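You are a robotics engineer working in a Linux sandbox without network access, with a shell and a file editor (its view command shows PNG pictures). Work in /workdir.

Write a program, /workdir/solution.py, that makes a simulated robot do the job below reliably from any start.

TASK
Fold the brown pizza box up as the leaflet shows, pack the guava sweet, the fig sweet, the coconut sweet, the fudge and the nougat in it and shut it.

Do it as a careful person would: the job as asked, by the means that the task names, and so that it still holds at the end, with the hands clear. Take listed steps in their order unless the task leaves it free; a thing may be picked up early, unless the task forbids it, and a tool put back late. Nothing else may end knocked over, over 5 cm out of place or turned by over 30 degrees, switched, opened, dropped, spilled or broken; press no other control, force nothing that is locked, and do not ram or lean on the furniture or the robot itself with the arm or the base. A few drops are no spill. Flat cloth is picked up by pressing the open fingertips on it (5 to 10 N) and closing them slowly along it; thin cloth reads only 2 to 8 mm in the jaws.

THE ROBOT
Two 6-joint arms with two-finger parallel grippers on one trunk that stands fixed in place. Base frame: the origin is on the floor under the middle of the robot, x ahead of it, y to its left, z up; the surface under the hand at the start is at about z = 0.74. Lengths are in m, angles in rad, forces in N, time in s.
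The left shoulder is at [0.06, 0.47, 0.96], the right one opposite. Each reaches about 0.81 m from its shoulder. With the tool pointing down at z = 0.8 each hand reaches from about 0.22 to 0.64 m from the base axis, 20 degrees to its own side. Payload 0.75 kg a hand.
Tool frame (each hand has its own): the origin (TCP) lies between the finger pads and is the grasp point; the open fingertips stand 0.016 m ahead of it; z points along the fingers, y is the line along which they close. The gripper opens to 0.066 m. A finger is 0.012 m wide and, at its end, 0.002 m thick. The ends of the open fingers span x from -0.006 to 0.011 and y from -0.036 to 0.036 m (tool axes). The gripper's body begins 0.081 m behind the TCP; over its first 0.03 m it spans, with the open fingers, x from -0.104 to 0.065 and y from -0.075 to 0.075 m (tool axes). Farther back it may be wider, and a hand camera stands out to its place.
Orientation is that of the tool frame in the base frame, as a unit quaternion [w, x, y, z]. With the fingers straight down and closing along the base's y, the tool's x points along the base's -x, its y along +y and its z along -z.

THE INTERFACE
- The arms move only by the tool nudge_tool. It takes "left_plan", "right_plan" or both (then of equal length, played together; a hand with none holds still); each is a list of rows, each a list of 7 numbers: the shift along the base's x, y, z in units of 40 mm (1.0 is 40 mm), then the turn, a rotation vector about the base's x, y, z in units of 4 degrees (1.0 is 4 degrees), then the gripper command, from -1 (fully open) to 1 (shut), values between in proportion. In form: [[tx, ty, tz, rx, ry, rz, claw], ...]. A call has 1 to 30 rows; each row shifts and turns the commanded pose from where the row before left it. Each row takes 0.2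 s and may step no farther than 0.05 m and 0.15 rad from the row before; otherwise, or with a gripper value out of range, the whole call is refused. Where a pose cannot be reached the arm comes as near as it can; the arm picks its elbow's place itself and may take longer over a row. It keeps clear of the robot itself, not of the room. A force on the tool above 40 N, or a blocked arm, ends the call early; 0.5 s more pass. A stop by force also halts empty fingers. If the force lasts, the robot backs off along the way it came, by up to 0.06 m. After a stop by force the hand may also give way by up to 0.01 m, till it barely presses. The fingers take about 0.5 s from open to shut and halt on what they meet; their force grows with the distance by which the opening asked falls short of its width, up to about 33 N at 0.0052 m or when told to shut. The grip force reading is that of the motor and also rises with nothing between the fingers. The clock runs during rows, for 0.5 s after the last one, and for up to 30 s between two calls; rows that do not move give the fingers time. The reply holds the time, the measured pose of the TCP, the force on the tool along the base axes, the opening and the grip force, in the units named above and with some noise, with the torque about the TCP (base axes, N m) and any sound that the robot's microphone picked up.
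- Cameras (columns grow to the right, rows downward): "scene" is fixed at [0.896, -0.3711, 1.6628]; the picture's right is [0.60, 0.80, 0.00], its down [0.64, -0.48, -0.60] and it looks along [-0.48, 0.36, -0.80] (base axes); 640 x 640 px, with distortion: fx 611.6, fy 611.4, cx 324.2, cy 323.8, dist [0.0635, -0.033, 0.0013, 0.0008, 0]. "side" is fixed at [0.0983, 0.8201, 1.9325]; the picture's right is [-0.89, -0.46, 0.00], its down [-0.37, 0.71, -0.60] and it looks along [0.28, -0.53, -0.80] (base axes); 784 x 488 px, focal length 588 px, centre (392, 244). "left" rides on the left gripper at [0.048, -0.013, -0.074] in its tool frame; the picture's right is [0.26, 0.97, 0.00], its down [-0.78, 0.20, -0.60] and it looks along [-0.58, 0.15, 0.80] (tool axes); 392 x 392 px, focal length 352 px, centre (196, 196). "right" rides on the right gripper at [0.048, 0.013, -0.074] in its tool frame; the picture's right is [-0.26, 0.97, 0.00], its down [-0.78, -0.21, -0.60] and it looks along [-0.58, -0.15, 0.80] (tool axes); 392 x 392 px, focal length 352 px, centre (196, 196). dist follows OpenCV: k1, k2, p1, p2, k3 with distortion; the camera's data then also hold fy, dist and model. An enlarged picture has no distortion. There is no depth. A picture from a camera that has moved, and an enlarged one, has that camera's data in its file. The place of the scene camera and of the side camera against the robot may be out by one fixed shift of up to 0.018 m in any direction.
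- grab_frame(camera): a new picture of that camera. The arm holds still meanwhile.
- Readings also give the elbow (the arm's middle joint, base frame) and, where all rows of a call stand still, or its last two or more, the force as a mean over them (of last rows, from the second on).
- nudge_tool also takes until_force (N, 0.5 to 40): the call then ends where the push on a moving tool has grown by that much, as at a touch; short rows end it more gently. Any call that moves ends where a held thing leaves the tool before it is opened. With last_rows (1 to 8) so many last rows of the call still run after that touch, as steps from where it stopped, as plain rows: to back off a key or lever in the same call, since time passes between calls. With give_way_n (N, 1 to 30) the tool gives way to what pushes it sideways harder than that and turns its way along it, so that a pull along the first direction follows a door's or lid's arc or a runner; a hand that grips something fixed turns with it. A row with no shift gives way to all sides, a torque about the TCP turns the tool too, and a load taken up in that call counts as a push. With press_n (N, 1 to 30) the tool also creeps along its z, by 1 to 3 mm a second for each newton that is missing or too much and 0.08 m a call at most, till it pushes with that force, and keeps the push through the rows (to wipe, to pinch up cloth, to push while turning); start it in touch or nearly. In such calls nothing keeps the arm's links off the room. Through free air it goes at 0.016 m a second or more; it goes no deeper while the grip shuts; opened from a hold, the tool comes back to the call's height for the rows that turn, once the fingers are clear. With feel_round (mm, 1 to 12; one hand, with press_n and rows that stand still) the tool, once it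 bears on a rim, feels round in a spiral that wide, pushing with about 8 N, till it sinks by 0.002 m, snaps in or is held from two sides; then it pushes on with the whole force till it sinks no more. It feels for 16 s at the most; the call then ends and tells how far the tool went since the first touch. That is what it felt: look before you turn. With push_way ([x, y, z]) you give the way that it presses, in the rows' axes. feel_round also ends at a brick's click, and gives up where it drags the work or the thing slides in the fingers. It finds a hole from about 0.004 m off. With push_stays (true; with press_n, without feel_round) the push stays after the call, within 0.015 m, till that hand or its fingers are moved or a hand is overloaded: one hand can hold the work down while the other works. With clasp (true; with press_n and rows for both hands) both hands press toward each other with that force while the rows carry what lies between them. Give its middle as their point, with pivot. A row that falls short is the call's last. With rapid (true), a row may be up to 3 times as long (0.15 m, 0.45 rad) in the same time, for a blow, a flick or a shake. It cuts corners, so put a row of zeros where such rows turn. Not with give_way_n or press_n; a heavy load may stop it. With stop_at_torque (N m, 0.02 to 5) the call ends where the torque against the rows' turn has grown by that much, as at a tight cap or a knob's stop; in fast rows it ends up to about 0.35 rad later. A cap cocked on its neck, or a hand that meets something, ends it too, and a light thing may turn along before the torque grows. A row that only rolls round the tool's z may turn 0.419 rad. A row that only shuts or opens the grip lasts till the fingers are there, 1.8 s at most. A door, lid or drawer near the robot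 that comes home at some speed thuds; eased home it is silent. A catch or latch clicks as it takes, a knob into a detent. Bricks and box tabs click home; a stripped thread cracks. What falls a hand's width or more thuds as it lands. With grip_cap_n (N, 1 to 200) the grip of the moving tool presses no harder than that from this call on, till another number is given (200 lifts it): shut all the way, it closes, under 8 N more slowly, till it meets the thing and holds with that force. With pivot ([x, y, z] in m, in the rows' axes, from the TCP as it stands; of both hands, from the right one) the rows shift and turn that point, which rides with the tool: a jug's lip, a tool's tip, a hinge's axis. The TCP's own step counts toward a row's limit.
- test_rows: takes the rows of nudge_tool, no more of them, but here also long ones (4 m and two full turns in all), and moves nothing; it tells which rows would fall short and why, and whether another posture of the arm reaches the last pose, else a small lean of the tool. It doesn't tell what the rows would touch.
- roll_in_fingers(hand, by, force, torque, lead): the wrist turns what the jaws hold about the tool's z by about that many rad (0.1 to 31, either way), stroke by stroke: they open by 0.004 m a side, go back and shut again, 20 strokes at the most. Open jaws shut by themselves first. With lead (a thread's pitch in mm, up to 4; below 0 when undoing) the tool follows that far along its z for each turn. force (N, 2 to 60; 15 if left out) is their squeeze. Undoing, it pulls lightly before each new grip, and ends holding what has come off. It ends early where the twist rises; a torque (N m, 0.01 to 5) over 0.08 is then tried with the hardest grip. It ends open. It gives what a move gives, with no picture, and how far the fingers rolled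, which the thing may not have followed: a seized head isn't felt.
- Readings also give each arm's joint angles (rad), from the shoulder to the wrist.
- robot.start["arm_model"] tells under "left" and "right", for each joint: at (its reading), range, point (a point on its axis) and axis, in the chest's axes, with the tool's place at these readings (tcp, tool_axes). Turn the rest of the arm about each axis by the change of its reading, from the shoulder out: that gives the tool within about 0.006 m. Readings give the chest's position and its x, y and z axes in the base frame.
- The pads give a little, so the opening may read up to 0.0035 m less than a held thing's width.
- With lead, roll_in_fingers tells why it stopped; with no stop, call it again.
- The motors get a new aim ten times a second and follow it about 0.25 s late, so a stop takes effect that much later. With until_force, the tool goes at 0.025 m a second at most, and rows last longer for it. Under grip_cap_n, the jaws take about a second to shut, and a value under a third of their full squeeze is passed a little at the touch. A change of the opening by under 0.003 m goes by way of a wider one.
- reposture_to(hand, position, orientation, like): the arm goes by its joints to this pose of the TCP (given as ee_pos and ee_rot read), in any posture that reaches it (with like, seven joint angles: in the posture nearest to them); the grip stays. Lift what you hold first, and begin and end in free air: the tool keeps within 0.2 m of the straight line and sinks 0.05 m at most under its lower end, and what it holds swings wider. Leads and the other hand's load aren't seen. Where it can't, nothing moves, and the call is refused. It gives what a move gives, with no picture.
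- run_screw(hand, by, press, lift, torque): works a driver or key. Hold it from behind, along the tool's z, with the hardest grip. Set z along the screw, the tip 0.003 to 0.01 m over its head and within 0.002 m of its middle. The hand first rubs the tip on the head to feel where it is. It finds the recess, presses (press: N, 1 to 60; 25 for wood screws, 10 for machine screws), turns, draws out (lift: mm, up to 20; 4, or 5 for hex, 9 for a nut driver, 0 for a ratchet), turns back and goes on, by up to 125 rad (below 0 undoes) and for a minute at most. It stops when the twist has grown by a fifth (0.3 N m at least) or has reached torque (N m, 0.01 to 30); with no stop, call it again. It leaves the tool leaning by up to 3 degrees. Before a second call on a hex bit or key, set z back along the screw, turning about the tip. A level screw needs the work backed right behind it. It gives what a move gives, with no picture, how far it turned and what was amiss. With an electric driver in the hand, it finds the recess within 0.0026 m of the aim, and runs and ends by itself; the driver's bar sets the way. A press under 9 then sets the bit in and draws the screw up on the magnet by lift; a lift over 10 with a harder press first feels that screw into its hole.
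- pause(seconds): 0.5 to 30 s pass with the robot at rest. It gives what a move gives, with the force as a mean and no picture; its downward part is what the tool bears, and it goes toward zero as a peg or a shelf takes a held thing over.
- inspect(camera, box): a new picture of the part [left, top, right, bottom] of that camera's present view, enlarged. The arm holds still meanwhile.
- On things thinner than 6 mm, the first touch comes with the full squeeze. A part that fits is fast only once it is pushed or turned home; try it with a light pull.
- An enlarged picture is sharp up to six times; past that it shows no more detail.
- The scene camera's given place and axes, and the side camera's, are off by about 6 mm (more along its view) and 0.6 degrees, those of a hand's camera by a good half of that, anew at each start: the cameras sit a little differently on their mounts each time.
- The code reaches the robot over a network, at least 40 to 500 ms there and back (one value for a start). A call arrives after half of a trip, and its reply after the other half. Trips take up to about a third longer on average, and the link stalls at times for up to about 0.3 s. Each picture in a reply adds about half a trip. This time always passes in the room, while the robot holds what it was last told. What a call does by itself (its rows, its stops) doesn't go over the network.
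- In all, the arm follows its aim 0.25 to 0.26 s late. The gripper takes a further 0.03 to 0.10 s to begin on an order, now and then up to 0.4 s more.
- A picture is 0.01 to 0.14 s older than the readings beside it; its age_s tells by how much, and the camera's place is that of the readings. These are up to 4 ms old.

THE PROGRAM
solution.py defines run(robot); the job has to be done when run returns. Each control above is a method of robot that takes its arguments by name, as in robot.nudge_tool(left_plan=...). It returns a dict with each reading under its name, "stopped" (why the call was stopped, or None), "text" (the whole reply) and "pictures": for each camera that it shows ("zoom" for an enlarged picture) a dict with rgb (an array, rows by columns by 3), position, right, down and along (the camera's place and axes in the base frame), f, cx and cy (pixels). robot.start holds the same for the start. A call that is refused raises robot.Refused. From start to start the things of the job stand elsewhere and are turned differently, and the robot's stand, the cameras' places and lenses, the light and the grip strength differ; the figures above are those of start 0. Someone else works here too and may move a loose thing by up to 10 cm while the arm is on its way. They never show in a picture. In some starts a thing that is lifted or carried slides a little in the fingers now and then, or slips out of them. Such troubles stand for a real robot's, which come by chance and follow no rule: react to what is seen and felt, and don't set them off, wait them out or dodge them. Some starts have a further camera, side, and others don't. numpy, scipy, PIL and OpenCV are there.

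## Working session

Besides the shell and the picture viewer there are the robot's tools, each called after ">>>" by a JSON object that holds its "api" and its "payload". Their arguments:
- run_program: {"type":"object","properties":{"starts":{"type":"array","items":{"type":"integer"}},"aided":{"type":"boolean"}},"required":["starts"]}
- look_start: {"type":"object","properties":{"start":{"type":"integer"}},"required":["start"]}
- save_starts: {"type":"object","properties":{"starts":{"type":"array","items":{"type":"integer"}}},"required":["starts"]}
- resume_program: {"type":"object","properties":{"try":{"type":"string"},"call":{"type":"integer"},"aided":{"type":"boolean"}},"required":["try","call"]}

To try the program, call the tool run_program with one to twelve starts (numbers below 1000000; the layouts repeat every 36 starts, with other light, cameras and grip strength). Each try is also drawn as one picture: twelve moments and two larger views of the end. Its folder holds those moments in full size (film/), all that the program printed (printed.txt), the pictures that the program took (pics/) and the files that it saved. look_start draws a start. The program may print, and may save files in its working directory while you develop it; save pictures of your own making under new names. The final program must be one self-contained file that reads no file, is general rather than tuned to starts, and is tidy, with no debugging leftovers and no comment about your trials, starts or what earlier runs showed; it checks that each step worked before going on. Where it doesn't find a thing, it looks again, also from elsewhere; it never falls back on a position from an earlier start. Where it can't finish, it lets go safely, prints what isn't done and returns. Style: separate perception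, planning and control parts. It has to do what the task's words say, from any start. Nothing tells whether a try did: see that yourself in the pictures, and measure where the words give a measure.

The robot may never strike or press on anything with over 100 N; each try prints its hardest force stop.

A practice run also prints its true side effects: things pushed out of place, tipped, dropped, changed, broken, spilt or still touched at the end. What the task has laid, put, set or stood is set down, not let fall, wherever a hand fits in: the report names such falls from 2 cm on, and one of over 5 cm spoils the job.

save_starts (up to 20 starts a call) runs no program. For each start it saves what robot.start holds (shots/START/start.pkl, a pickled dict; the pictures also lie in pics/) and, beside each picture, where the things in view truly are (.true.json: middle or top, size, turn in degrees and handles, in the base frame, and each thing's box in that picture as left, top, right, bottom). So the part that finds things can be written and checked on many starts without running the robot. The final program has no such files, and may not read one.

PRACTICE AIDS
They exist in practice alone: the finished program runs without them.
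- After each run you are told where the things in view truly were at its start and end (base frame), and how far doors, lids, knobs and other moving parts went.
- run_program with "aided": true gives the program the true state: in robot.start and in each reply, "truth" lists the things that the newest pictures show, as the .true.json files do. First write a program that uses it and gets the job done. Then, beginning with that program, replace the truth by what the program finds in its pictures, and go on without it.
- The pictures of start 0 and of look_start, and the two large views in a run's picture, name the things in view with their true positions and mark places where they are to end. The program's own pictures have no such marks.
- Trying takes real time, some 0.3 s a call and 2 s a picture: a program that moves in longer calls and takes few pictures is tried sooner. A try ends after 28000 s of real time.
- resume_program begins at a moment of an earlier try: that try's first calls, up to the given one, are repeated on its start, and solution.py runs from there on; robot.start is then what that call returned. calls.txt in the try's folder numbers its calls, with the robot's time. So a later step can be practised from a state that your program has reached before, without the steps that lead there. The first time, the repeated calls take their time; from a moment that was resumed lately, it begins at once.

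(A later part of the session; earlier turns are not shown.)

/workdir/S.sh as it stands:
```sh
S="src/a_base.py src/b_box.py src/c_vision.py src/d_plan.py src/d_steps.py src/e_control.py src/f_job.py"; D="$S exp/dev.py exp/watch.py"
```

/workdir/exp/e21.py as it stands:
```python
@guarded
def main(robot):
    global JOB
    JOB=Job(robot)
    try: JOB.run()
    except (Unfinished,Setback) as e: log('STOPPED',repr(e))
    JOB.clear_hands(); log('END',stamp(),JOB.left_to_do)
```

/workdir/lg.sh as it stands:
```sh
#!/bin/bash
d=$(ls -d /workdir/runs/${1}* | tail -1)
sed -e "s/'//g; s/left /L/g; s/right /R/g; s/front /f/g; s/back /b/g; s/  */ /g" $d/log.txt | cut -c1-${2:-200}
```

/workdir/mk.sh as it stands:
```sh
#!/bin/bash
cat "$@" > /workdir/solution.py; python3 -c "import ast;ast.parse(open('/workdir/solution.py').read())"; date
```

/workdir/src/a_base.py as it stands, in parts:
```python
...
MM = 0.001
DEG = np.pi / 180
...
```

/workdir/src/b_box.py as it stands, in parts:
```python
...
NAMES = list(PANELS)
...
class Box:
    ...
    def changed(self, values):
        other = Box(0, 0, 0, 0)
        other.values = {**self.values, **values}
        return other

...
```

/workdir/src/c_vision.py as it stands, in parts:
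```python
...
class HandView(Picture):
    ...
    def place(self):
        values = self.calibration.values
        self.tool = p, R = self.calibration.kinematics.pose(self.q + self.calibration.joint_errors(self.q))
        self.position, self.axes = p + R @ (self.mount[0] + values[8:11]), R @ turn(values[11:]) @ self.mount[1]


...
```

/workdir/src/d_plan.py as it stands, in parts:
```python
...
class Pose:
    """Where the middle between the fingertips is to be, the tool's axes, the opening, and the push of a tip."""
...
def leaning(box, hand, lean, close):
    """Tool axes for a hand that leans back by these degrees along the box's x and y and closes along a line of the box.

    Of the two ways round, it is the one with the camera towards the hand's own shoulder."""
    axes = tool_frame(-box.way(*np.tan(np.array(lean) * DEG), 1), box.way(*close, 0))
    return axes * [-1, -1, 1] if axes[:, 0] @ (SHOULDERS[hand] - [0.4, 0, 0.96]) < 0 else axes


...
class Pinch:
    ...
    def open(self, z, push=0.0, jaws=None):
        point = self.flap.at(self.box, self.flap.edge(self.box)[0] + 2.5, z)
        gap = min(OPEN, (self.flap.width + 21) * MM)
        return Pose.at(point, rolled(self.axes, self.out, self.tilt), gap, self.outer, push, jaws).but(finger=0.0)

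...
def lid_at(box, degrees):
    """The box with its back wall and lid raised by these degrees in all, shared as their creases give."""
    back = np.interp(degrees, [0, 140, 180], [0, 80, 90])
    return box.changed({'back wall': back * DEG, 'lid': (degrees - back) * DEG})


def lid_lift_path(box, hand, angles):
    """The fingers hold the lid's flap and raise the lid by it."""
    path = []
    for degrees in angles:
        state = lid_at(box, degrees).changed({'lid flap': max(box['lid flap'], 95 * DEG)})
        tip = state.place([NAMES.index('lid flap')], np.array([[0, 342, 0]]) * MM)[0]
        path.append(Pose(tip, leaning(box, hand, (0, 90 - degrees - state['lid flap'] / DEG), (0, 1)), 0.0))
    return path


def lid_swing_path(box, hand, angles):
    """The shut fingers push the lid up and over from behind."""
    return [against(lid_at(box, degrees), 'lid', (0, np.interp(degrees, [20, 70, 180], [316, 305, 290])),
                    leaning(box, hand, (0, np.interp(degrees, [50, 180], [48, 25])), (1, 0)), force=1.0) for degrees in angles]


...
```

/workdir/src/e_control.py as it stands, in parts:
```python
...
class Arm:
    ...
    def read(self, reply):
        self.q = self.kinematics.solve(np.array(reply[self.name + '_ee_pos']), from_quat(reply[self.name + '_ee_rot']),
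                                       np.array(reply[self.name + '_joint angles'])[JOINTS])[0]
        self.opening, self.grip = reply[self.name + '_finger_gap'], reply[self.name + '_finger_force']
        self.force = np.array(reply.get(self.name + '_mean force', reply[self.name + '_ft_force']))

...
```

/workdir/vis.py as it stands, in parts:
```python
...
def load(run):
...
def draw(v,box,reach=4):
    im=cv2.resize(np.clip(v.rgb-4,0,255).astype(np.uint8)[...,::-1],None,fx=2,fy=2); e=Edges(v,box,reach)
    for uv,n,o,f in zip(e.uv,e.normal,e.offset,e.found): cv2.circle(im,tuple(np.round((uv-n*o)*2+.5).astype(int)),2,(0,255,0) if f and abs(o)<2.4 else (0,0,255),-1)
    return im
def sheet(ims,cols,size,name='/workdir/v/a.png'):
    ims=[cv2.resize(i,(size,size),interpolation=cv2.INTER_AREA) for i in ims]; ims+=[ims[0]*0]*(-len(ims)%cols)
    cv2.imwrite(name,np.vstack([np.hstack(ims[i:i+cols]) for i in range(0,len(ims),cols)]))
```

```bash
cd /workdir; python3 - <<'E'
s=open('src/d_plan.py').read()
old=s[s.index("def lid_lift_path"):s.index("def lid_swing_path")]
new='''def lid_lift_path(box, hand, angles):
    """The fingers hold the lid's flap and raise the lid by it; the flap gives where the wrist can follow no farther."""
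    path = []
    for degrees in angles:
        lean = max(90 - degrees - max(box['lid flap'] / DEG, 95), -48)
        state = lid_at(box, degrees).changed({'lid flap': (90 - degrees - lean) * DEG})
        tip = state.place([NAMES.index('lid flap')], np.array([[0, 345, 0]]) * MM)[0]
        path.append(Pose(tip, leaning(box, hand, (0, lean), (0, 1)), 0.0))
    return path


'''
s=s.replace(old,new)
s=s.replace("np.interp(degrees, [50, 180], [48, 25])","np.interp(degrees, [15, 40, 60, 180], [38, 45, 45, 25])")
open('src/d_plan.py','w').write(s)
E
. ./S.sh; ./mk.sh $D exp/e21.py; (python3 fake.py 30 2>&1 | tail -12) & (python3 fake.py 22 > /tmp/f22.txt 2>&1); wait; cat /tmp/f22.txt
```

```text
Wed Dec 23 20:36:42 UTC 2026
NEAR 115 fold_flap {hands blob-blob: 13}
NEAR 118 overview>views_from {left reach: 20}
NEAR 128 fold_flap>hold {left reach: 24}
NEAR 130 fold_flap {hands blob-blob: 13}
NEAR 133 overview>views_from {left reach: 20}
NEAR 143 fold_flap>hold {left reach: 24}
NEAR 145 fold_flap {hands blob-rails: 10}
NEAR 147 fold_flap {hands blob-rails: 10}
NEAR 148 overview>views_from {left reach: 20}
drag to at 358,30,-180
END #216 t641 []
time 641.2000000000002 calls 216
drag to at 362,-30,-0
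NEAR 29 fold_flap {hands blob-rails: 19}
NEAR 31 fold_flap {hands blob-rails: 19}
drag to at 386,-30,-0
NEAR 48 fold_flap {hands blob-rails: 19}
NEAR 50 fold_flap {hands blob-rails: 18}
drag to at 370,-30,-0
NEAR 88 roll_front {hands blob-rails: 18}
NEAR 104 fold_flap>hold {right reach: 10}
NEAR 106 fold_flap {hands blob-blob: 14}
SING/JUMP right [100.  88.  84.  26. 104. -65.]
NEAR 109 overview>views_from {right reach: 5}
NEAR 110 pinch>approach {left rails-platform: 10}
NEAR 113 pinch>pinch {left rails-platform: 10}
NEAR 119 fold_flap>hold {right reach: 10}
NEAR 121 fold_flap {hands blob-blob: 13}
SING/JUMP right [100.  88.  84.  26. 104. -65.]
NEAR 124 overview>views_from {right reach: 5}
NEAR 134 fold_flap>hold {right reach: 10}
NEAR 136 fold_flap {hands rails-blob: 10}
NEAR 138 fold_flap {hands rails-blob: 10}
SING/JUMP right [100.  88.  84.  26. 104. -65.]
NEAR 139 overview>views_from {right reach: 5}
NEAR 168 put>put {left reach: 18}
NEAR 170 put>put {left reach: 18}
NEAR 171 carry>views_from {left reach: 16}
END #203 t605 []
time 604.5000000000003 calls 203
```

>>> {"api": "run_program", "payload": {"starts": [30,0,22,9], "aided": true}}

```text
start 30: the program ran to its end; ended at 2112 s after 1074 calls; force stops 1, the hardest at 40 N; side effects: none; picture: runs/032_start30/film.png
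truly, at the start (base frame, m): brown pizza box middle [0.34, 0.019, 0.741], turned -178.0 degrees; guava sweet middle [0.309, 0.355, 0.753], turned -172.0 degrees; brown pizza box inside top [0.34, 0.017, 0.743], turned -178.0 degrees; fig sweet middle [0.333, 0.448, 0.754], turned -75.0 degrees; coconut sweet middle [0.545, 0.314, 0.751], turned -12.0 degrees; fudge middle [0.355, -0.457, 0.752], turned -75.0 degrees; nougat middle [0.451, -0.381, 0.752], turned -135.0 degrees; brown pizza box inner wall middle [0.335, 0.194, 0.741], turned to 0.0 degrees (shut 90.0, open 0.0); brown pizza box wall top middle [0.336, 0.167, 0.741], turned to -0.0 degrees (shut 90.0, open 0.0); brown pizza box front wall middle [0.337, 0.14, 0.741], turned to -0.0 degrees (shut 90.0, open 0.0); brown pizza box left front ear middle [0.452, 0.144, 0.741], turned to -0.0 degrees (shut 90.0, open 0.0); brown pizza box back wall middle [0.343, -0.102, 0.741], turned to -0.0 degrees (shut 90.0, open 0.0); brown pizza box lid middle [0.346, -0.217, 0.741], turned to 0.0 degrees (shut 90.0, open 0.0); brown pizza box right back ear middle [0.228, -0.104, 0.741], turned to 0.0 degrees (shut 90.0, open 0.0); brown pizza box right lid wing middle [0.241, -0.223, 0.741], turned to 0.0 degrees (shut 90.0, open 0.0); brown pizza box right front ear middle [0.221, 0.138, 0.741], turned to -0.0 degrees (shut 90.0, open 0.0)
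truly, at the end (base frame, m): brown pizza box middle [0.557, 0.421, 0.773], turned 174.0 degrees; guava sweet middle [0.495, 0.446, 0.753], turned 120.0 degrees; brown pizza box inside top [0.557, 0.419, 0.774], turned 174.0 degrees; fig sweet middle [0.435, 0.575, 0.754], turned -1.0 degrees; coconut sweet middle [0.438, 0.455, 0.763], turned -1.0 degrees; fudge middle [0.599, 0.339, 0.761], turned -3.0 degrees; nougat middle [0.5, 0.347, 0.761], turned 171.0 degrees; brown pizza box right side middle [0.465, 0.423, 0.796], turned to 89.8 degrees (shut 90.0, open 0.0); brown pizza box right front ear middle [0.503, 0.508, 0.825], turned to 89.6 degrees (shut 90.0, open 0.0); brown pizza box right back ear middle [0.483, 0.328, 0.765], turned to 80.3 degrees (shut 90.0, open 0.0); brown pizza box right lid wing middle [0.451, 0.222, 0.809], turned to 89.4 degrees (shut 90.0, open 0.0); brown pizza box wall top middle [0.564, 0.495, 0.848], turned to 87.0 degrees (shut 90.0, open 0.0); brown pizza box inner wall middle [0.565, 0.499, 0.824], turned to 92.2 degrees (shut 90.0, open 0.0); brown pizza box front wall middle [0.565, 0.506, 0.826], turned to 89.4 degrees (shut 90.0, open 0.0); brown pizza box back wall middle [0.546, 0.306, 0.742], turned to 16.6 degrees (shut 90.0, open 0.0); brown pizza box lid middle [0.537, 0.206, 0.791], turned to 34.5 degrees (shut 90.0, open 0.0)
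truly, parts that move: brown pizza box inner wall turns from 90 (shut) to 0 (open) degrees: 0 at the start, 0 to 109.6 on the way, 92.2 at the end; brown pizza box wall top turns from 90 (shut) to 0 (open) degrees: -0 at the start, -0 to 96.3 on the way, 87 at the end; brown pizza box front wall turns from 90 (shut) to 0 (open) degrees: -0 at the start, -0.2 to 90.7 on the way, 89.4 at the end; brown pizza box left front ear turns from 90 (shut) to 0 (open) degrees: -0 at the start, -75.1 to 164.6 on the way, 89.6 at the end; brown pizza box back wall turns from 90 (shut) to 0 (open) degrees: -0 at the start, -0.2 to 90.5 on the way, 16.6 at the end; brown pizza box lid turns from 90 (shut) to 0 (open) degrees: 0 at the start, -1.5 to 91.9 on the way, 34.5 at the end; brown pizza box right back ear turns from 90 (shut) to 0 (open) degrees: 0 at the start, -57.8 to 163.3 on the way, 80.3 at the end; brown pizza box right lid wing turns from 90 (shut) to 0 (open) degrees: 0 at the start, 0 to 159.8 on the way, 89.4 at the end

start 0: the program ran to its end; ended at 259 s after 134 calls; force stops 0; side effects: none; picture: runs/032_start0/film.png
truly, at the start (base frame, m): brown pizza box middle [0.454, 0.057, 0.741], turned -173.0 degrees; guava sweet middle [0.345, 0.392, 0.753], turned -28.0 degrees; brown pizza box inside top [0.454, 0.055, 0.743], turned -173.0 degrees; fig sweet middle [0.481, 0.362, 0.754], turned 159.0 degrees; coconut sweet middle [0.449, 0.479, 0.751], turned -16.0 degrees; fudge middle [0.4, -0.388, 0.752], turned -64.0 degrees; nougat middle [0.537, -0.393, 0.752], turned 78.0 degrees; brown pizza box right back ear middle [0.354, -0.076, 0.741], turned to 0.0 degrees (shut 90.0, open 0.0); brown pizza box right side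 middle [0.339, 0.043, 0.741], turned to 0.0 degrees (shut 90.0, open 0.0); brown pizza box back wall middle [0.469, -0.063, 0.741], turned to -0.0 degrees (shut 90.0, open 0.0); brown pizza box right lid wing middle [0.378, -0.194, 0.741], turned to 0.0 degrees (shut 90.0, open 0.0); brown pizza box inner wall middle [0.433, 0.231, 0.741], turned to 0.0 degrees (shut 90.0, open 0.0); brown pizza box lid middle [0.483, -0.177, 0.741], turned to 0.0 degrees (shut 90.0, open 0.0); brown pizza box wall top middle [0.436, 0.204, 0.741], turned to -0.0 degrees (shut 90.0, open 0.0); brown pizza box front wall middle [0.439, 0.177, 0.741], turned to -0.0 degrees (shut 90.0, open 0.0); brown pizza box left front ear middle [0.554, 0.193, 0.741], turned to -0.0 degrees (shut 90.0, open 0.0)
truly, at the end (base frame, m): brown pizza box middle [0.392, 0.066, 0.742], turned -177.0 degrees; guava sweet middle [0.345, 0.392, 0.753], turned -28.0 degrees; brown pizza box inside top [0.392, 0.064, 0.743], turned -177.0 degrees; fig sweet middle [0.481, 0.362, 0.754], turned 159.0 degrees; coconut sweet middle [0.449, 0.479, 0.751], turned -16.0 degrees; fudge middle [0.4, -0.388, 0.752], turned -64.0 degrees; nougat middle [0.537, -0.393, 0.752], turned 78.0 degrees; brown pizza box front wall middle [0.386, 0.187, 0.742], turned to -0.0 degrees (shut 90.0, open 0.0); brown pizza box wall top middle [0.385, 0.214, 0.742], turned to 0.5 degrees (shut 90.0, open 0.0); brown pizza box left back ear middle [0.506, -0.042, 0.766], turned to -40.5 degrees (shut 90.0, open 0.0); brown pizza box inner wall middle [0.383, 0.241, 0.742], turned to -0.0 degrees (shut 90.0, open 0.0); brown pizza box right front ear middle [0.285, 0.182, 0.765], turned to -16.9 degrees (shut 90.0, open 0.0);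 brown pizza box left front ear middle [0.496, 0.187, 0.766], turned to -40.4 degrees (shut 90.0, open 0.0); brown pizza box left side middle [0.483, 0.071, 0.766], turned to 92.5 degrees (shut 90.0, open 0.0); brown pizza box back wall middle [0.398, -0.055, 0.742], turned to -0.0 degrees (shut 90.0, open 0.0); brown pizza box right side middle [0.3, 0.061, 0.766], turned to 86.9 degrees (shut 90.0, open 0.0)
truly, parts that move: brown pizza box right back ear turns from 90 (shut) to 0 (open) degrees: 0 at the start, -38.5 to 0.1 on the way, -16.9 at the end; brown pizza box right side turns from 90 (shut) to 0 (open) degrees: 0 at the start, 0 to 149.2 on the way, 86.9 at the end; brown pizza box back wall turns from 90 (shut) to 0 (open) degrees: -0 at the start, -0 to 0.1 on the way, -0 at the end; brown pizza box right lid wing turns from 90 (shut) to 0 (open) degrees: 0 at the start, 0 to 0.4 on the way, 0.4 at the end; brown pizza box inner wall turns from 90 (shut) to 0 (open) degrees: 0 at the start, 0 to 0 on the way, -0 at the end; brown pizza box lid turns from 90 (shut) to 0 (open) degrees: 0 at the start, -0.1 to 0 on the way, 0 at the end; brown pizza box wall top turns from 90 (shut) to 0 (open) degrees: -0 at the start, -0 to 0.5 on the way, 0.5 at the end; brown pizza box front wall turns from 90 (shut) to 0 (open) degrees: -0 at the start, -0.1 to 0.1 on the way, -0 at the end

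start 22: the program ran to its end; ended at 271 s after 149 calls; force stops 0; side effects: none; picture: runs/032_start22/film.png
truly, at the start (base frame, m): brown pizza box middle [0.456, -0.03, 0.741], turned -1.0 degrees; guava sweet middle [0.456, 0.425, 0.753], turned 20.0 degrees; brown pizza box inside top [0.456, -0.029, 0.743], turned -1.0 degrees; fig sweet middle [0.546, 0.395, 0.754], turned -4.0 degrees; coconut sweet middle [0.667, 0.387, 0.751], turned -156.0 degrees; fudge middle [0.468, -0.298, 0.752], turned -172.0 degrees; nougat middle [0.333, -0.395, 0.752], turned 121.0 degrees; brown pizza box left lid wing middle [0.355, 0.211, 0.741], turned to 0.0 degrees (shut 90.0, open 0.0); brown pizza box lid middle [0.461, 0.206, 0.741], turned to 0.0 degrees (shut 90.0, open 0.0); brown pizza box left back ear middle [0.343, 0.092, 0.741], turned to 0.0 degrees (shut 90.0, open 0.0); brown pizza box back wall middle [0.458, 0.09, 0.741], turned to -0.0 degrees (shut 90.0, open 0.0); brown pizza box lid flap middle [0.463, 0.317, 0.741], turned to 0.0 degrees (shut 90.0, open 0.0); brown pizza box left front ear middle [0.338, -0.15, 0.741], turned to -0.0 degrees (shut 90.0, open 0.0); brown pizza box left side middle [0.34, -0.028, 0.741], turned to 0.0 degrees (shut 90.0, open 0.0); brown pizza box right lid wing middle [0.566, 0.207, 0.741], turned to 0.0 degrees (shut 90.0, open 0.0); brown pizza box right back ear middle [0.574, 0.088, 0.741], turned to 0.0 degrees (shut 90.0, open 0.0)
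truly, at the end (base frame, m): brown pizza box middle [0.404, -0.054, 0.742], turned -2.0 degrees; guava sweet middle [0.456, 0.425, 0.753], turned 20.0 degrees; brown pizza box inside top [0.404, -0.052, 0.743], turned -2.0 degrees; fig sweet middle [0.546, 0.395, 0.754], turned -4.0 degrees; coconut sweet middle [0.667, 0.387, 0.751], turned -156.0 degrees; fudge middle [0.429, -0.395, 0.752], turned -179.0 degrees; nougat middle [0.333, -0.395, 0.752], turned 121.0 degrees; brown pizza box lid flap middle [0.415, 0.293, 0.742], turned to 0.5 degrees (shut 90.0, open 0.0); brown pizza box inner wall middle [0.399, -0.229, 0.742], turned to -0.0 degrees (shut 90.0, open 0.0); brown pizza box left front ear middle [0.299, -0.172, 0.765], turned to -16.2 degrees (shut 90.0, open 0.0); brown pizza box wall top middle [0.399, -0.202, 0.742], turned to 0.8 degrees (shut 90.0, open 0.0); brown pizza box left lid wing middle [0.306, 0.189, 0.742], turned to 0.4 degrees (shut 90.0, open 0.0); brown pizza box front wall middle [0.4, -0.174, 0.741], turned to -0.0 degrees (shut 90.0, open 0.0); brown pizza box lid middle [0.411, 0.183, 0.741], turned to 0.0 degrees (shut 90.0, open 0.0); brown pizza box right front ear middle [0.51, -0.173, 0.766], turned to -40.1 degrees (shut 90.0, open 0.0); brown pizza box right lid wing middle [0.517, 0.182, 0.742], turned to 0.4 degrees (shut 90.0, open 0.0)
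truly, parts that move: brown pizza box left lid wing turns from 90 (shut) to 0 (open) degrees: 0 at the start, 0 to 0.4 on the way, 0.4 at the end; brown pizza box lid turns from 90 (shut) to 0 (open) degrees: 0 at the start, -0.1 to 0 on the way, 0 at the end; brown pizza box left back ear turns from 90 (shut) to 0 (open) degrees: 0 at the start, -39.5 to 0.3 on the way, -16.2 at the end; brown pizza box back wall turns from 90 (shut) to 0 (open) degrees: -0 at the start, -0 to 0.1 on the way, 0.1 at the end; brown pizza box lid flap turns from 90 (shut) to 0 (open) degrees: 0 at the start, 0 to 0.6 on the way, 0.5 at the end; brown pizza box left front ear turns from 90 (shut) to 0 (open) degrees: -0 at the start, -39.6 to 0.2 on the way, -16.2 at the end; brown pizza box left side turns from 90 (shut) to 0 (open) degrees: 0 at the start, 0 to 149.5 on the way, 86.8 at the end; brown pizza box right lid wing turns from 90 (shut) to 0 (open) degrees: 0 at the start, 0 to 0.4 on the way, 0.4 at the end

start 9: the program ran to its end; ended at 319 s after 134 calls; force stops 0; side effects: none; picture: runs/032_start9/film.png
truly, at the start (base frame, m): brown pizza box middle [0.433, 0.09, 0.741], turned 175.0 degrees; guava sweet middle [0.379, 0.387, 0.753], turned -56.0 degrees; brown pizza box inside top [0.433, 0.088, 0.743], turned 175.0 degrees; fig sweet middle [0.539, 0.345, 0.754], turned -34.0 degrees; coconut sweet middle [0.48, 0.498, 0.751], turned 0.0 degrees; fudge middle [0.36, -0.462, 0.752], turned 131.0 degrees; nougat middle [0.744, -0.281, 0.752], turned -173.0 degrees; brown pizza box right front ear middle [0.329, 0.222, 0.741], turned to -0.0 degrees (shut 90.0, open 0.0); brown pizza box front wall middle [0.444, 0.211, 0.741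], turned to -0.0 degrees (shut 90.0, open 0.0); brown pizza box wall top middle [0.446, 0.238, 0.741], turned to -0.0 degrees (shut 90.0, open 0.0); brown pizza box inner wall middle [0.448, 0.265, 0.741], turned to 0.0 degrees (shut 90.0, open 0.0); brown pizza box right side middle [0.318, 0.1, 0.741], turned to 0.0 degrees (shut 90.0, open 0.0); brown pizza box right back ear middle [0.307, -0.019, 0.741], turned to 0.0 degrees (shut 90.0, open 0.0); brown pizza box right lid wing middle [0.306, -0.139, 0.741], turned to 0.0 degrees (shut 90.0, open 0.0); brown pizza box back wall middle [0.422, -0.03, 0.741], turned to -0.0 degrees (shut 90.0, open 0.0); brown pizza box left front ear middle [0.559, 0.202, 0.741], turned to -0.0 degrees (shut 90.0, open 0.0)
truly, at the end (base frame, m): brown pizza box middle [0.399, 0.066, 0.742], turned -180.0 degrees; guava sweet middle [0.379, 0.387, 0.753], turned -56.0 degrees; brown pizza box inside top [0.399, 0.064, 0.743], turned -180.0 degrees; fig sweet middle [0.539, 0.345, 0.754], turned -34.0 degrees; coconut sweet middle [0.48, 0.498, 0.751], turned 0.0 degrees; fudge middle [0.36, -0.462, 0.752], turned 131.0 degrees; nougat middle [0.744, -0.281, 0.752], turned -173.0 degrees; brown pizza box lid flap middle [0.401, -0.281, 0.742], turned to 0.3 degrees (shut 90.0, open 0.0); brown pizza box inner wall middle [0.398, 0.241, 0.742], turned to -0.0 degrees (shut 90.0, open 0.0); brown pizza box right front ear middle [0.295, 0.186, 0.765], turned to -23.4 degrees (shut 90.0, open 0.0); brown pizza box wall top middle [0.398, 0.214, 0.742], turned to 0.9 degrees (shut 90.0, open 0.0); brown pizza box front wall middle [0.398, 0.187, 0.741], turned to -0.0 degrees (shut 90.0, open 0.0); brown pizza box right lid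 wing middle [0.294, -0.174, 0.742], turned to 0.2 degrees (shut 90.0, open 0.0); brown pizza box lid middle [0.4, -0.17, 0.741], turned to 0.0 degrees (shut 90.0, open 0.0); brown pizza box left front ear middle [0.508, 0.181, 0.767], turned to -41.9 degrees (shut 90.0, open 0.0); brown pizza box left lid wing middle [0.506, -0.173, 0.742], turned to 0.1 degrees (shut 90.0, open 0.0)
truly, parts that move: brown pizza box right front ear turns from 90 (shut) to 0 (open) degrees: -0 at the start, -48.1 to 0.3 on the way, -23.4 at the end; brown pizza box front wall turns from 90 (shut) to 0 (open) degrees: -0 at the start, -0.1 to 0.2 on the way, -0 at the end; brown pizza box wall top turns from 90 (shut) to 0 (open) degrees: -0 at the start, -0 to 0.9 on the way, 0.9 at the end; brown pizza box inner wall turns from 90 (shut) to 0 (open) degrees: 0 at the start, 0 to 0 on the way, -0 at the end; brown pizza box right side turns from 90 (shut) to 0 (open) degrees: 0 at the start, 0 to 151.5 on the way, 88.7 at the end; brown pizza box right back ear turns from 90 (shut) to 0 (open) degrees: 0 at the start, -48 to 0.3 on the way, -23.4 at the end; brown pizza box right lid wing turns from 90 (shut) to 0 (open) degrees: 0 at the start, 0 to 0.2 on the way, 0.2 at the end; brown pizza box back wall turns from 90 (shut) to 0 (open) degrees: -0 at the start, -0 to 0.2 on the way, 0.2 at the end
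```

```bash
cd /workdir; for k in 0 22 9; do echo == $k; ./lg.sh 032_start$k 170 | tail -22; done
```

```text
== 0
SURVEY #39 t64 at 455,51,186 err 1,-6,-1
 gua 352,389,155 h26 err 6,2,3 | fig 488,356,163 h28 err 6,-1,4 | coc 458,473,163 h22 err 8,-0,-1 | fud 396,-392,117 h24 err -4,1,1 | nou 534,-398,79 h24 err -4,0,1
MARK survey 39
 drag to at 394,60,180 err -13,3,-4
 ov #45 t80 at 407,58,183 err 1,1,-1 sh0.85 
 look LS 5(8)
 look LS 2(10)
 look LS 24(18)
 ov #91 t175 at 401,60,184 err 1,1,-1 sh0.78 LS 91(93) LFE -42(-40) LBE -40(-40)
MARK Fold Lside 91
 look RS 16(15)
 ov #115 t230 at 403,61,184 err 0,1,-1 sh0.76 RS 84(87) RFE -16(-17) RBE -20(-17)
MARK Fold Rside 115
 drag to at 394,60,180 err 1,2,-3
 ov #123 t241 at 394,61,182 err 1,1,-1 sh0.79 
 SETBACK #128 t251 out of reach []
 SETBACK #131 t255 out of reach []
 SETBACK #134 t259 out of reach []
STOPPED Setback(the hands are stuck)
 SETBACK #134 t259 out of reach []
CRASH Setback(the hands are stuck) [(main, 2018), (main, 2034), (clear_hands, 1896), (attempt, 2014), (regain, 1448)]
== 22
 drag to at 394,-60,-0 err -10,-2,0
 ov #60 t104 at 403,-57,-1 err 0,1,-1 sh0.91 
 look RS 12(13)
 ov #82 t154 at 398,-58,-2 err 1,1,-1 sh0.77 RS 90(92) RFE -41(-40) RBE -38(-40)
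MARK Fold Rside 82
 look LS 12(11)
 ov #106 t206 at 402,-57,-2 err 0,0,-1 sh0.72 LS 84(87) LFE -16(-16) LBE -18(-16)
MARK Fold Lside 106
 SETBACK #107 t210 out of reach [tuck_ear, approach]
 ov #113 t216 at 401,-58,-2 err 0,-0,-1 sh0.77 RS 90(92) RBE -40(-40)
 SETBACK #114 t220 out of reach [tuck_ear, approach]
 ov #120 t227 at 401,-58,-2 err 0,1,-1 sh0.78 RS 90(92) RBE -40(-40)
 SETBACK #121 t231 out of reach [tuck_ear, approach]
 ov #127 t237 at 400,-58,-2 err -0,0,-0 sh0.76 RS 90(92) RBE -40(-40)
 SETBACK #128 t241 out of reach [tuck_ear, approach]
 ov #134 t247 at 399,-59,-3 err -0,1,-1 sh0.78 RS 90(92) RBE -42(-40)
 SETBACK #135 t251 out of reach [tuck_ear, approach]
 ov #141 t257 at 399,-60,-3 err 0,0,-1 sh0.78 RS 90(92) RBE -40(-40)
 SETBACK #142 t262 out of reach [tuck_ear, approach]
 ov #148 t267 at 399,-60,-3 err -0,1,-1 sh0.77 RS 90(92) RBE -40(-40)
STOPPED Unfinished(the Rbear did not stay in place)
END #149 t271 [fold the box, pack the guava sweet, pack the fig sweet, pack the coconut sweet, pack the fudge, pack the nougat, shut the box]
== 9
 drag to at 394,60,180 err -10,-5,3
 ov #45 t102 at 404,65,178 err 0,-0,1 sh0.90 
 look LS 26(13)
 ov #67 t163 at 399,66,179 err 0,-0,0 sh0.87 LS 92(94) LFE -42(-42) LBE -44(-42)
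MARK Fold Lside 67
 look RS 12(13)
 ov #91 t230 at 400,66,180 err 1,0,1 sh0.78 RS 87(89) RFE -23(-23) RBE -26(-23)
MARK Fold Rside 91
 SETBACK #92 t236 out of reach [tuck_ear, approach]
 ov #98 t244 at 399,67,180 err 1,-0,0 sh0.78 LS 92(94) LBE -44(-42)
 SETBACK #99 t250 out of reach [tuck_ear, approach]
 ov #105 t258 at 398,67,180 err 1,1,0 sh0.73 LS 92(94) LBE -42(-42)
 SETBACK #106 t264 out of reach [tuck_ear, approach]
 ov #112 t272 at 397,68,180 err -0,-0,0 sh0.80 LS 92(93) LBE -46(-42)
 SETBACK #113 t278 out of reach [tuck_ear, approach]
 ov #119 t286 at 396,68,180 err -0,0,0 sh0.79 LS 92(93) LBE -46(-42)
 SETBACK #120 t292 out of reach [tuck_ear, approach]
 ov #126 t300 at 396,69,181 err -0,-1,1 sh0.79 LS 92(93) LBE -42(-42)
 SETBACK #127 t305 out of reach [tuck_ear, approach]
 ov #133 t313 at 394,70,181 err -0,-0,1 sh0.77 LS 92(93) LBE -44(-42)
STOPPED Unfinished(the Lbear did not stay in place)
END #134 t319 [fold the box, pack the guava sweet, pack the fig sweet, pack the coconut sweet, pack the fudge, pack the nougat, shut the box]
```

```bash
cd /workdir; ./lg.sh 032_start30 150 | head -130
```

```text
SURVEY #39 t68 at 334,23,183 err -6,4,1
 gua 299,356,9 h26 err -5,-3,1 | fig 321,451,107 h28 err -6,-1,2 | coc 533,321,173 h22 err -6,3,5 | fud 359,-451,105 h24 err 9,2,-0 | nou 453,-374,44 
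MARK survey 39
 look LS 26(13)
 ov #60 t124 at 327,25,184 err 0,1,1 sh0.79 LS 91(93) LFE -38(-40) LBE -38(-40)
MARK Fold Lside 60
 sight #64 t132 nou 453,-372,45 h24 err 7,4,0 r 1 0 
 SETBACK #69 t143 the jaws have missed the sweet [g]
 sight #76 t151 nou 403,-386,50 h24 err 8,3,1 r 1 0 
 put nou 420,-540,0 h24 err 11,3,1 off 0
 ov #87 t174 at 328,25,184 err 0,1,1 sh0.85 
 drag to at 390,20,180 err 15,1,-2
 ov #95 t186 at 375,20,183 err 0,2,1 sh0.88 
 drag to at 390,20,180 err 3,3,0
 ov #103 t198 at 386,19,181 err 0,2,1 sh0.85 
 STOP #113 row 3 (Lhand): the force on the tool passed its limit at 40 N (the rea
 SETBACK #113 t220 stopped in row 3 (Lhand): the force on the tool passed i [fold_flap, lift_edge, pinch, play]
 ov #119 t227 at 388,18,182 err 0,2,1 sh0.84 RS 9(10) RFE 0(0) RBE -0(0)
 look RS 20(18)
 ov #141 t280 at 389,18,182 err 0,2,1 sh0.81 RS 88(90) RFE -26(-28) RBE -28(-28)
MARK Fold Rside 141
 ov #149 t301 at 392,19,183 err -0,1,1 sh0.79 LS 82(83) LBE 78(85)
MARK Tuck Lbear 149
 ov #157 t322 at 391,19,183 err 0,2,1 sh0.79 RS 79(80) RBE 89(88)
MARK Tuck Rbear 157
 ov #166 t344 at 392,19,183 err 0,1,1 sh0.76 LS 78(80) LFE 90(89)
MARK Tuck Lfear 166
 ov #176 t367 at 392,18,183 err -0,1,1 sh0.74 RS 75(77) RFE 90(88)
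MARK Tuck Rfear 176
 ov #184 t380 at 383,16,184 err 0,2,1 sh0.75 LS 82(83)
 ov #193 t395 at 373,14,186 err 0,2,1 sh0.73 LS 84(85)
MARK True Lside 193
 ov #201 t407 at 384,13,184 err 1,2,1 sh0.75 RS 80(82)
 ov #209 t420 at 397,11,182 err 1,1,1 sh0.75 RS 82(83)
MARK True Rside 209
 look IW 13(13)
 TEXT #229 heard: click, click
 rolled 89/87/92
 ov #239 t496 at 402,7,180 err 5,-0,-1 sh0.44 FW 90(89) WT 90(87) IW 90(92)
MARK Roll fwall 239
 drag to at 378,50,180 err -2,3,0
 ov #247 t510 at 378,48,181 err -2,1,1 sh0.53 
 look LLW 4(3)
 look LLW 20(16)
 ov #279 t585 at 380,47,176 err -1,1,1 sh0.48 LLW 100(101)
MARK Fold Llid wing 279
 drag to at 378,50,180 err -4,1,2
 ov #287 t598 at 379,50,179 err -3,0,2 sh0.49 
 look RLW 16(4)
 ov #310 t654 at 381,49,177 err 2,0,-0 sh0.50 RLW 6(6)
 look RLW 10(17)
 look RLW 16(18)
 ov #341 t726 at 381,53,180 err 5,0,-0 sh0.50 RLW 88(93)
MARK Fold Rlid wing 341
 look LF 16(14)
 ov #361 t779 at 380,53,180 err 5,-1,-0 sh0.46 LF 107(101)
MARK Fold lid flap 361
 drag to at 358,30,180 err -4,-5,2
 ov #367 t791 at 367,35,179 err 5,-0,1 sh0.46 
 sight #371 t800 gua 297,356,9 h26 err -6,-3,1 l 1 0 
 put gua 329,77,178 h26 err -0,-1,0 off 4
 sight #384 t827 fig 321,452,105 h28 err -7,-1,0 l 1 0 
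 put fig 411,76,179 h28 err -1,-0,1 off 3
 sight #398 t856 coc 533,320,169 h22 err -6,2,1 l 1 0 
 put coc 370,30,178 h22 err -0,-0,-0 off 4
 sight #411 t883 fud 358,-451,105 h24 err 9,2,0 r 1 0 
 put fud 411,-19,173 h24 err 4,0,-5 off 4
 sight #425 t912 nou 420,-541,179 h24 err 11,2,0 r 1 0 
 put nou 325,-16,179 h24 err 1,-0,1 unseen
 ov #438 t939 at 367,34,179 err 5,-1,1 sh0.48 
MARK packed 438
 ov #455 t984 at 368,32,179 err 5,-5,1 sh0.48 BW 5(13) lid 10(-2)
 ov #468 t1034 at 368,33,179 err 5,-6,1 sh0.44 BW 69(90) lid 30(63)
 ov #481 t1077 at 376,206,179 err 2,3,1 sh0.52 BW 60(53) lid 50(58)
 sight #488 t1098 gua 344,228,1 h26 err -2,-2,0 l 1 0 
 put gua 418,398,1 h26 err -6,0,2 off 3
 sight #503 t1126 fig 425,232,3 h28 err -4,1,1 l 1 0 
 put fig 419,519,1 h28 err -9,-1,2 off 2
 sight #522 t1160 coc 388,177,4 h22 err -3,-0,2 l 1 0 
 put coc 330,459,1 h22 err -8,-1,2 off 1
 searched fud 438,139,7 h24 err 1,1,3
 sight #553 t1212 fud 438,137,177 h24 err 0,-1,-7 l 1 0 
 SETBACK #557 t1219 a finger stands on the sweet [g]
 sight #564 t1229 fud 441,128,13 h24 err 1,3,5 l 1 0 
 put fud 540,400,0 h24 err -6,-1,-10 unseen
 searched nou 591,313,138 h32 err 143,-69,-49
 searched nou 591,308,153 h24 err 144,-74,-34
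 searched nou 592,312,135 h32 err 144,-70,-52
 SETBACK #628 t1336 the nougat was not found []
 searched nou 600,309,9 h24 err 153,-73,2
 searched nou 593,312,134 h24 err 145,-71,-53
 searched nou 579,310,95 h60 err 132,-72,88
 SETBACK #693 t1446 the nougat was not found []
 sight #700 t1460 nou 436,255,103 h32 err -11,-127,-84 l 1 25 
 SETBACK #705 t1471 the jaws have missed the sweet [g]
 searched nou 596,418,91 h24 err 143,40,82
 searched nou 606,319,153 h24 err 152,-59,-36
 SETBACK #754 t1547 the nougat was not found []
 ov #766 t1567 at 538,310,211 err 52,-155,19 sh0.17 
 SETBACK #766 t1567 out of reach [make_ready, g, drag]
 ov #778 t1596 at 535,316,207 err 50,-149,15 sh0.22 BW 75(12) lid 45(28)
 SETBACK #803 t1643 the guava sweet is not in sight [g, sight]
 SETBACK #825 t1671 the guava sweet is not in sight [g, sight]
 SETBACK #847 t1700 the guava sweet is not in sight [g, sight]
 SETBACK #869 t1728 the guava sweet is not in sight [g, sight]
 sight #878 t1743 fig 431,588,3 h28 err -11,-0,2 l 1 0 
 put fig 420,578,2 h28 err -10,-0,3 off 2
 sight #892 t1768 coc 329,494,48 h22 err -7,-1,-0 l 1 0 
 put coc 422,459,0 h22 err -7,-0,1 off 2
 searched fud 590,344,178 h24 err -3,1,1
 searched fud 593,344,1 h24 err 1,1,4
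 searched fud 590,345,3 h24 err -3,2,6
 SETBACK #969 t1904 the fudge was not found []
 searched fud 591,339,168 h24 err -2,-4,-9
 SETBACK #985 t1927 out of reach [g, sight]
 SETBACK #988 t1932 out of reach [g, sight]
 SETBACK #991 t1936 out of reach [g, sight]
 ov #1003 t1953 at 486,393,213 err -64,-33,39 sh0.17 
 SETBACK #1003 t1953 out of reach [make_ready, g, drag]
 ov #1015 t1982 at 486,397,212 err -64,-29,38 sh0.13 BW 80(17) lid 45(34)
 sight #1019 t2001 fig 422,578,179 h28 err -8,-0,0 l 1 0 
 put fig 420,579,0 h28 err -9,-0,1 off 1
 sight #1030 t2020 coc 421,459,180 h22 err -9,-1,1 l 1 0 
 put coc 427,460,4 h22 err -5,1,5 off 8
 SETBACK #1040 t2039 out of reach [g, sight]
 SETBACK #1043 t2043 out of reach [g, sight]
 SETBACK #1046 t2047 out of reach [g, sight]
 SETBACK #1049 t2051 out of reach [g, sight]
 ov #1061 t2068 at 488,395,212 err -63,-31,38 sh0.14 
 SETBACK #1061 t2068 out of reach [make_ready, g, drag]
```

```bash
cd /workdir; sed -n '438,482p' runs/032_start30/calls.txt | tr '\n' ';' | cut -c1-1500; ls runs/032_start30/pics | awk -F_ '$1>=520 && $1<=620' | grep png | tr '\n' ' '; cat > /tmp/t.py <<'E'
exec(open('/workdir/vis.py').read())
S=load('032_start30'); ims=[]
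for s in S:
    if 438<=s['n']<=481:
        T=s['truth']; print(s['n'],s['tag'],len(s['views']),{k:T[k].get('now') for k in('back wall','lid','lid flap','left lid wing','right lid wing','left side','right side') if k in T},T['lid']['centre'],T['box']['centre'])
        ims+=[draw(v,s['box']) for v in s['views']]
sheet(ims,3,500)
E
python3 /tmp/t.py
```

```text
438 939.0 s grab_frame;439 945.7 s nudge_tool;440 947.2 s nudge_tool;441 947.3 s grab_frame;442 949.3 s nudge_tool;443 952.0 s nudge_tool;444 958.7 s nudge_tool;445 960.5 s nudge_tool;446 962.5 s nudge_tool;447 967.8 s nudge_tool;448 968.0 s grab_frame;449 968.2 s grab_frame;450 974.5 s nudge_tool;451 974.8 s grab_frame;452 975.0 s grab_frame;453 984.4 s nudge_tool;454 984.6 s grab_frame;455 984.9 s grab_frame;456 998.6 s nudge_tool;457 1003.1 s nudge_tool;458 1004.6 s nudge_tool;459 1011.3 s nudge_tool;460 1018.0 s nudge_tool;461 1019.6 s nudge_tool;462 1022.8 s nudge_tool;463 1027.0 s nudge_tool;464 1027.2 s grab_frame;465 1027.4 s grab_frame;466 1034.0 s nudge_tool;467 1034.1 s grab_frame;468 1034.4 s grab_frame;469 1044.9 s nudge_tool;470 1048.8 s nudge_tool;471 1050.3 s nudge_tool;472 1051.8 s nudge_tool;473 1058.5 s nudge_tool;474 1063.0 s nudge_tool;475 1066.1 s nudge_tool;476 1070.2 s nudge_tool;477 1070.4 s grab_frame;478 1070.6 s grab_frame;479 1076.9 s nudge_tool;480 1077.1 s grab_frame;481 1077.4 s grab_frame;482 1090.5 s nudge_tool;
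529_left.png 530_right.png 532_left.png 533_right.png 535_left.png 537_left.png 540_left.png 548_left.png 551_left.png 554_left.png 556_left.png 566_left.png 570_left.png 572_left.png 575_left.png 585_left.png 590_right.png 592_right.png 594_left.png 595_right.png 597_left.png 598_right.png 600_left.png 601_right.png 603_left.png 604_right.png 607_left.png 616_left.png 618_left.png 438 overview 2 {'back wall': 0.0, 'lid': -0.0, 'lid flap': 101.0, 'left lid wing': 101.0, 'right lid wing': 92.8, 'left side': 89.9, 'right side': 89.8} [0.361, -0.205, 0.742] [0.368, 0.031, 0.741]
441 look 1 {'back wall': 0.0, 'lid': -0.0, 'lid flap': 101.0, 'left lid wing': 101.0, 'right lid wing': 92.8, 'left side': 89.9, 'right side': 89.8} [0.361, -0.205, 0.742] [0.368, 0.031, 0.741]
449 view 2 {'back wall': 13.4, 'lid': -1.5, 'lid flap': 101.3, 'left lid wing': 100.9, 'right lid wing': 92.8, 'left side': 89.9, 'right side': 89.8} [0.361, -0.201, 0.771] [0.369, 0.032, 0.741]
452 view 2 {'back wall': 13.4, 'lid': -1.5, 'lid flap': 101.3, 'left lid wing': 100.9, 'right lid wing': 92.8, 'left side': 89.9, 'right side': 89.8} [0.361, -0.201, 0.771] [0.369, 0.032, 0.741]
455 overview 2 {'back wall': 13.4, 'lid': -1.5, 'lid flap': 101.3, 'left lid wing': 100.9, 'right lid wing': 92.8, 'left side': 89.9, 'right side': 89.8} [0.361, -0.201, 0.771] [0.369, 0.032, 0.741]
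465 view 2 {'back wall': 90.5, 'lid': 63.1, 'lid flap': 100.9, 'left lid wing': 100.9, 'right lid wing': 92.6, 'left side': 89.7, 'right side': 89.8} [0.368, 0.007, 0.841] [0.369, 0.034, 0.741]
468 overview 2 {'back wall': 90.5, 'lid': 63.1, 'lid flap': 100.9, 'left lid wing': 100.9, 'right lid wing': 92.6, 'left side': 89.7, 'right side': 89.8} [0.368, 0.007, 0.841] [0.369, 0.034, 0.741]
478 view 2 {'back wall': 53.0, 'lid': 57.5, 'lid flap': 100.7, 'left lid wing': 100.9, 'right lid wing': 91.9, 'left side': 89.7, 'right side': 89.7} [0.377, 0.105, 0.866] [0.38, 0.198, 0.741]
481 overview 2 {'back wall': 53.0, 'lid': 57.5, 'lid flap': 100.7, 'left lid wing': 100.9, 'right lid wing': 91.9, 'left side': 89.7, 'right side': 89.7} [0.377, 0.105, 0.866] [0.38, 0.198, 0.741]
```

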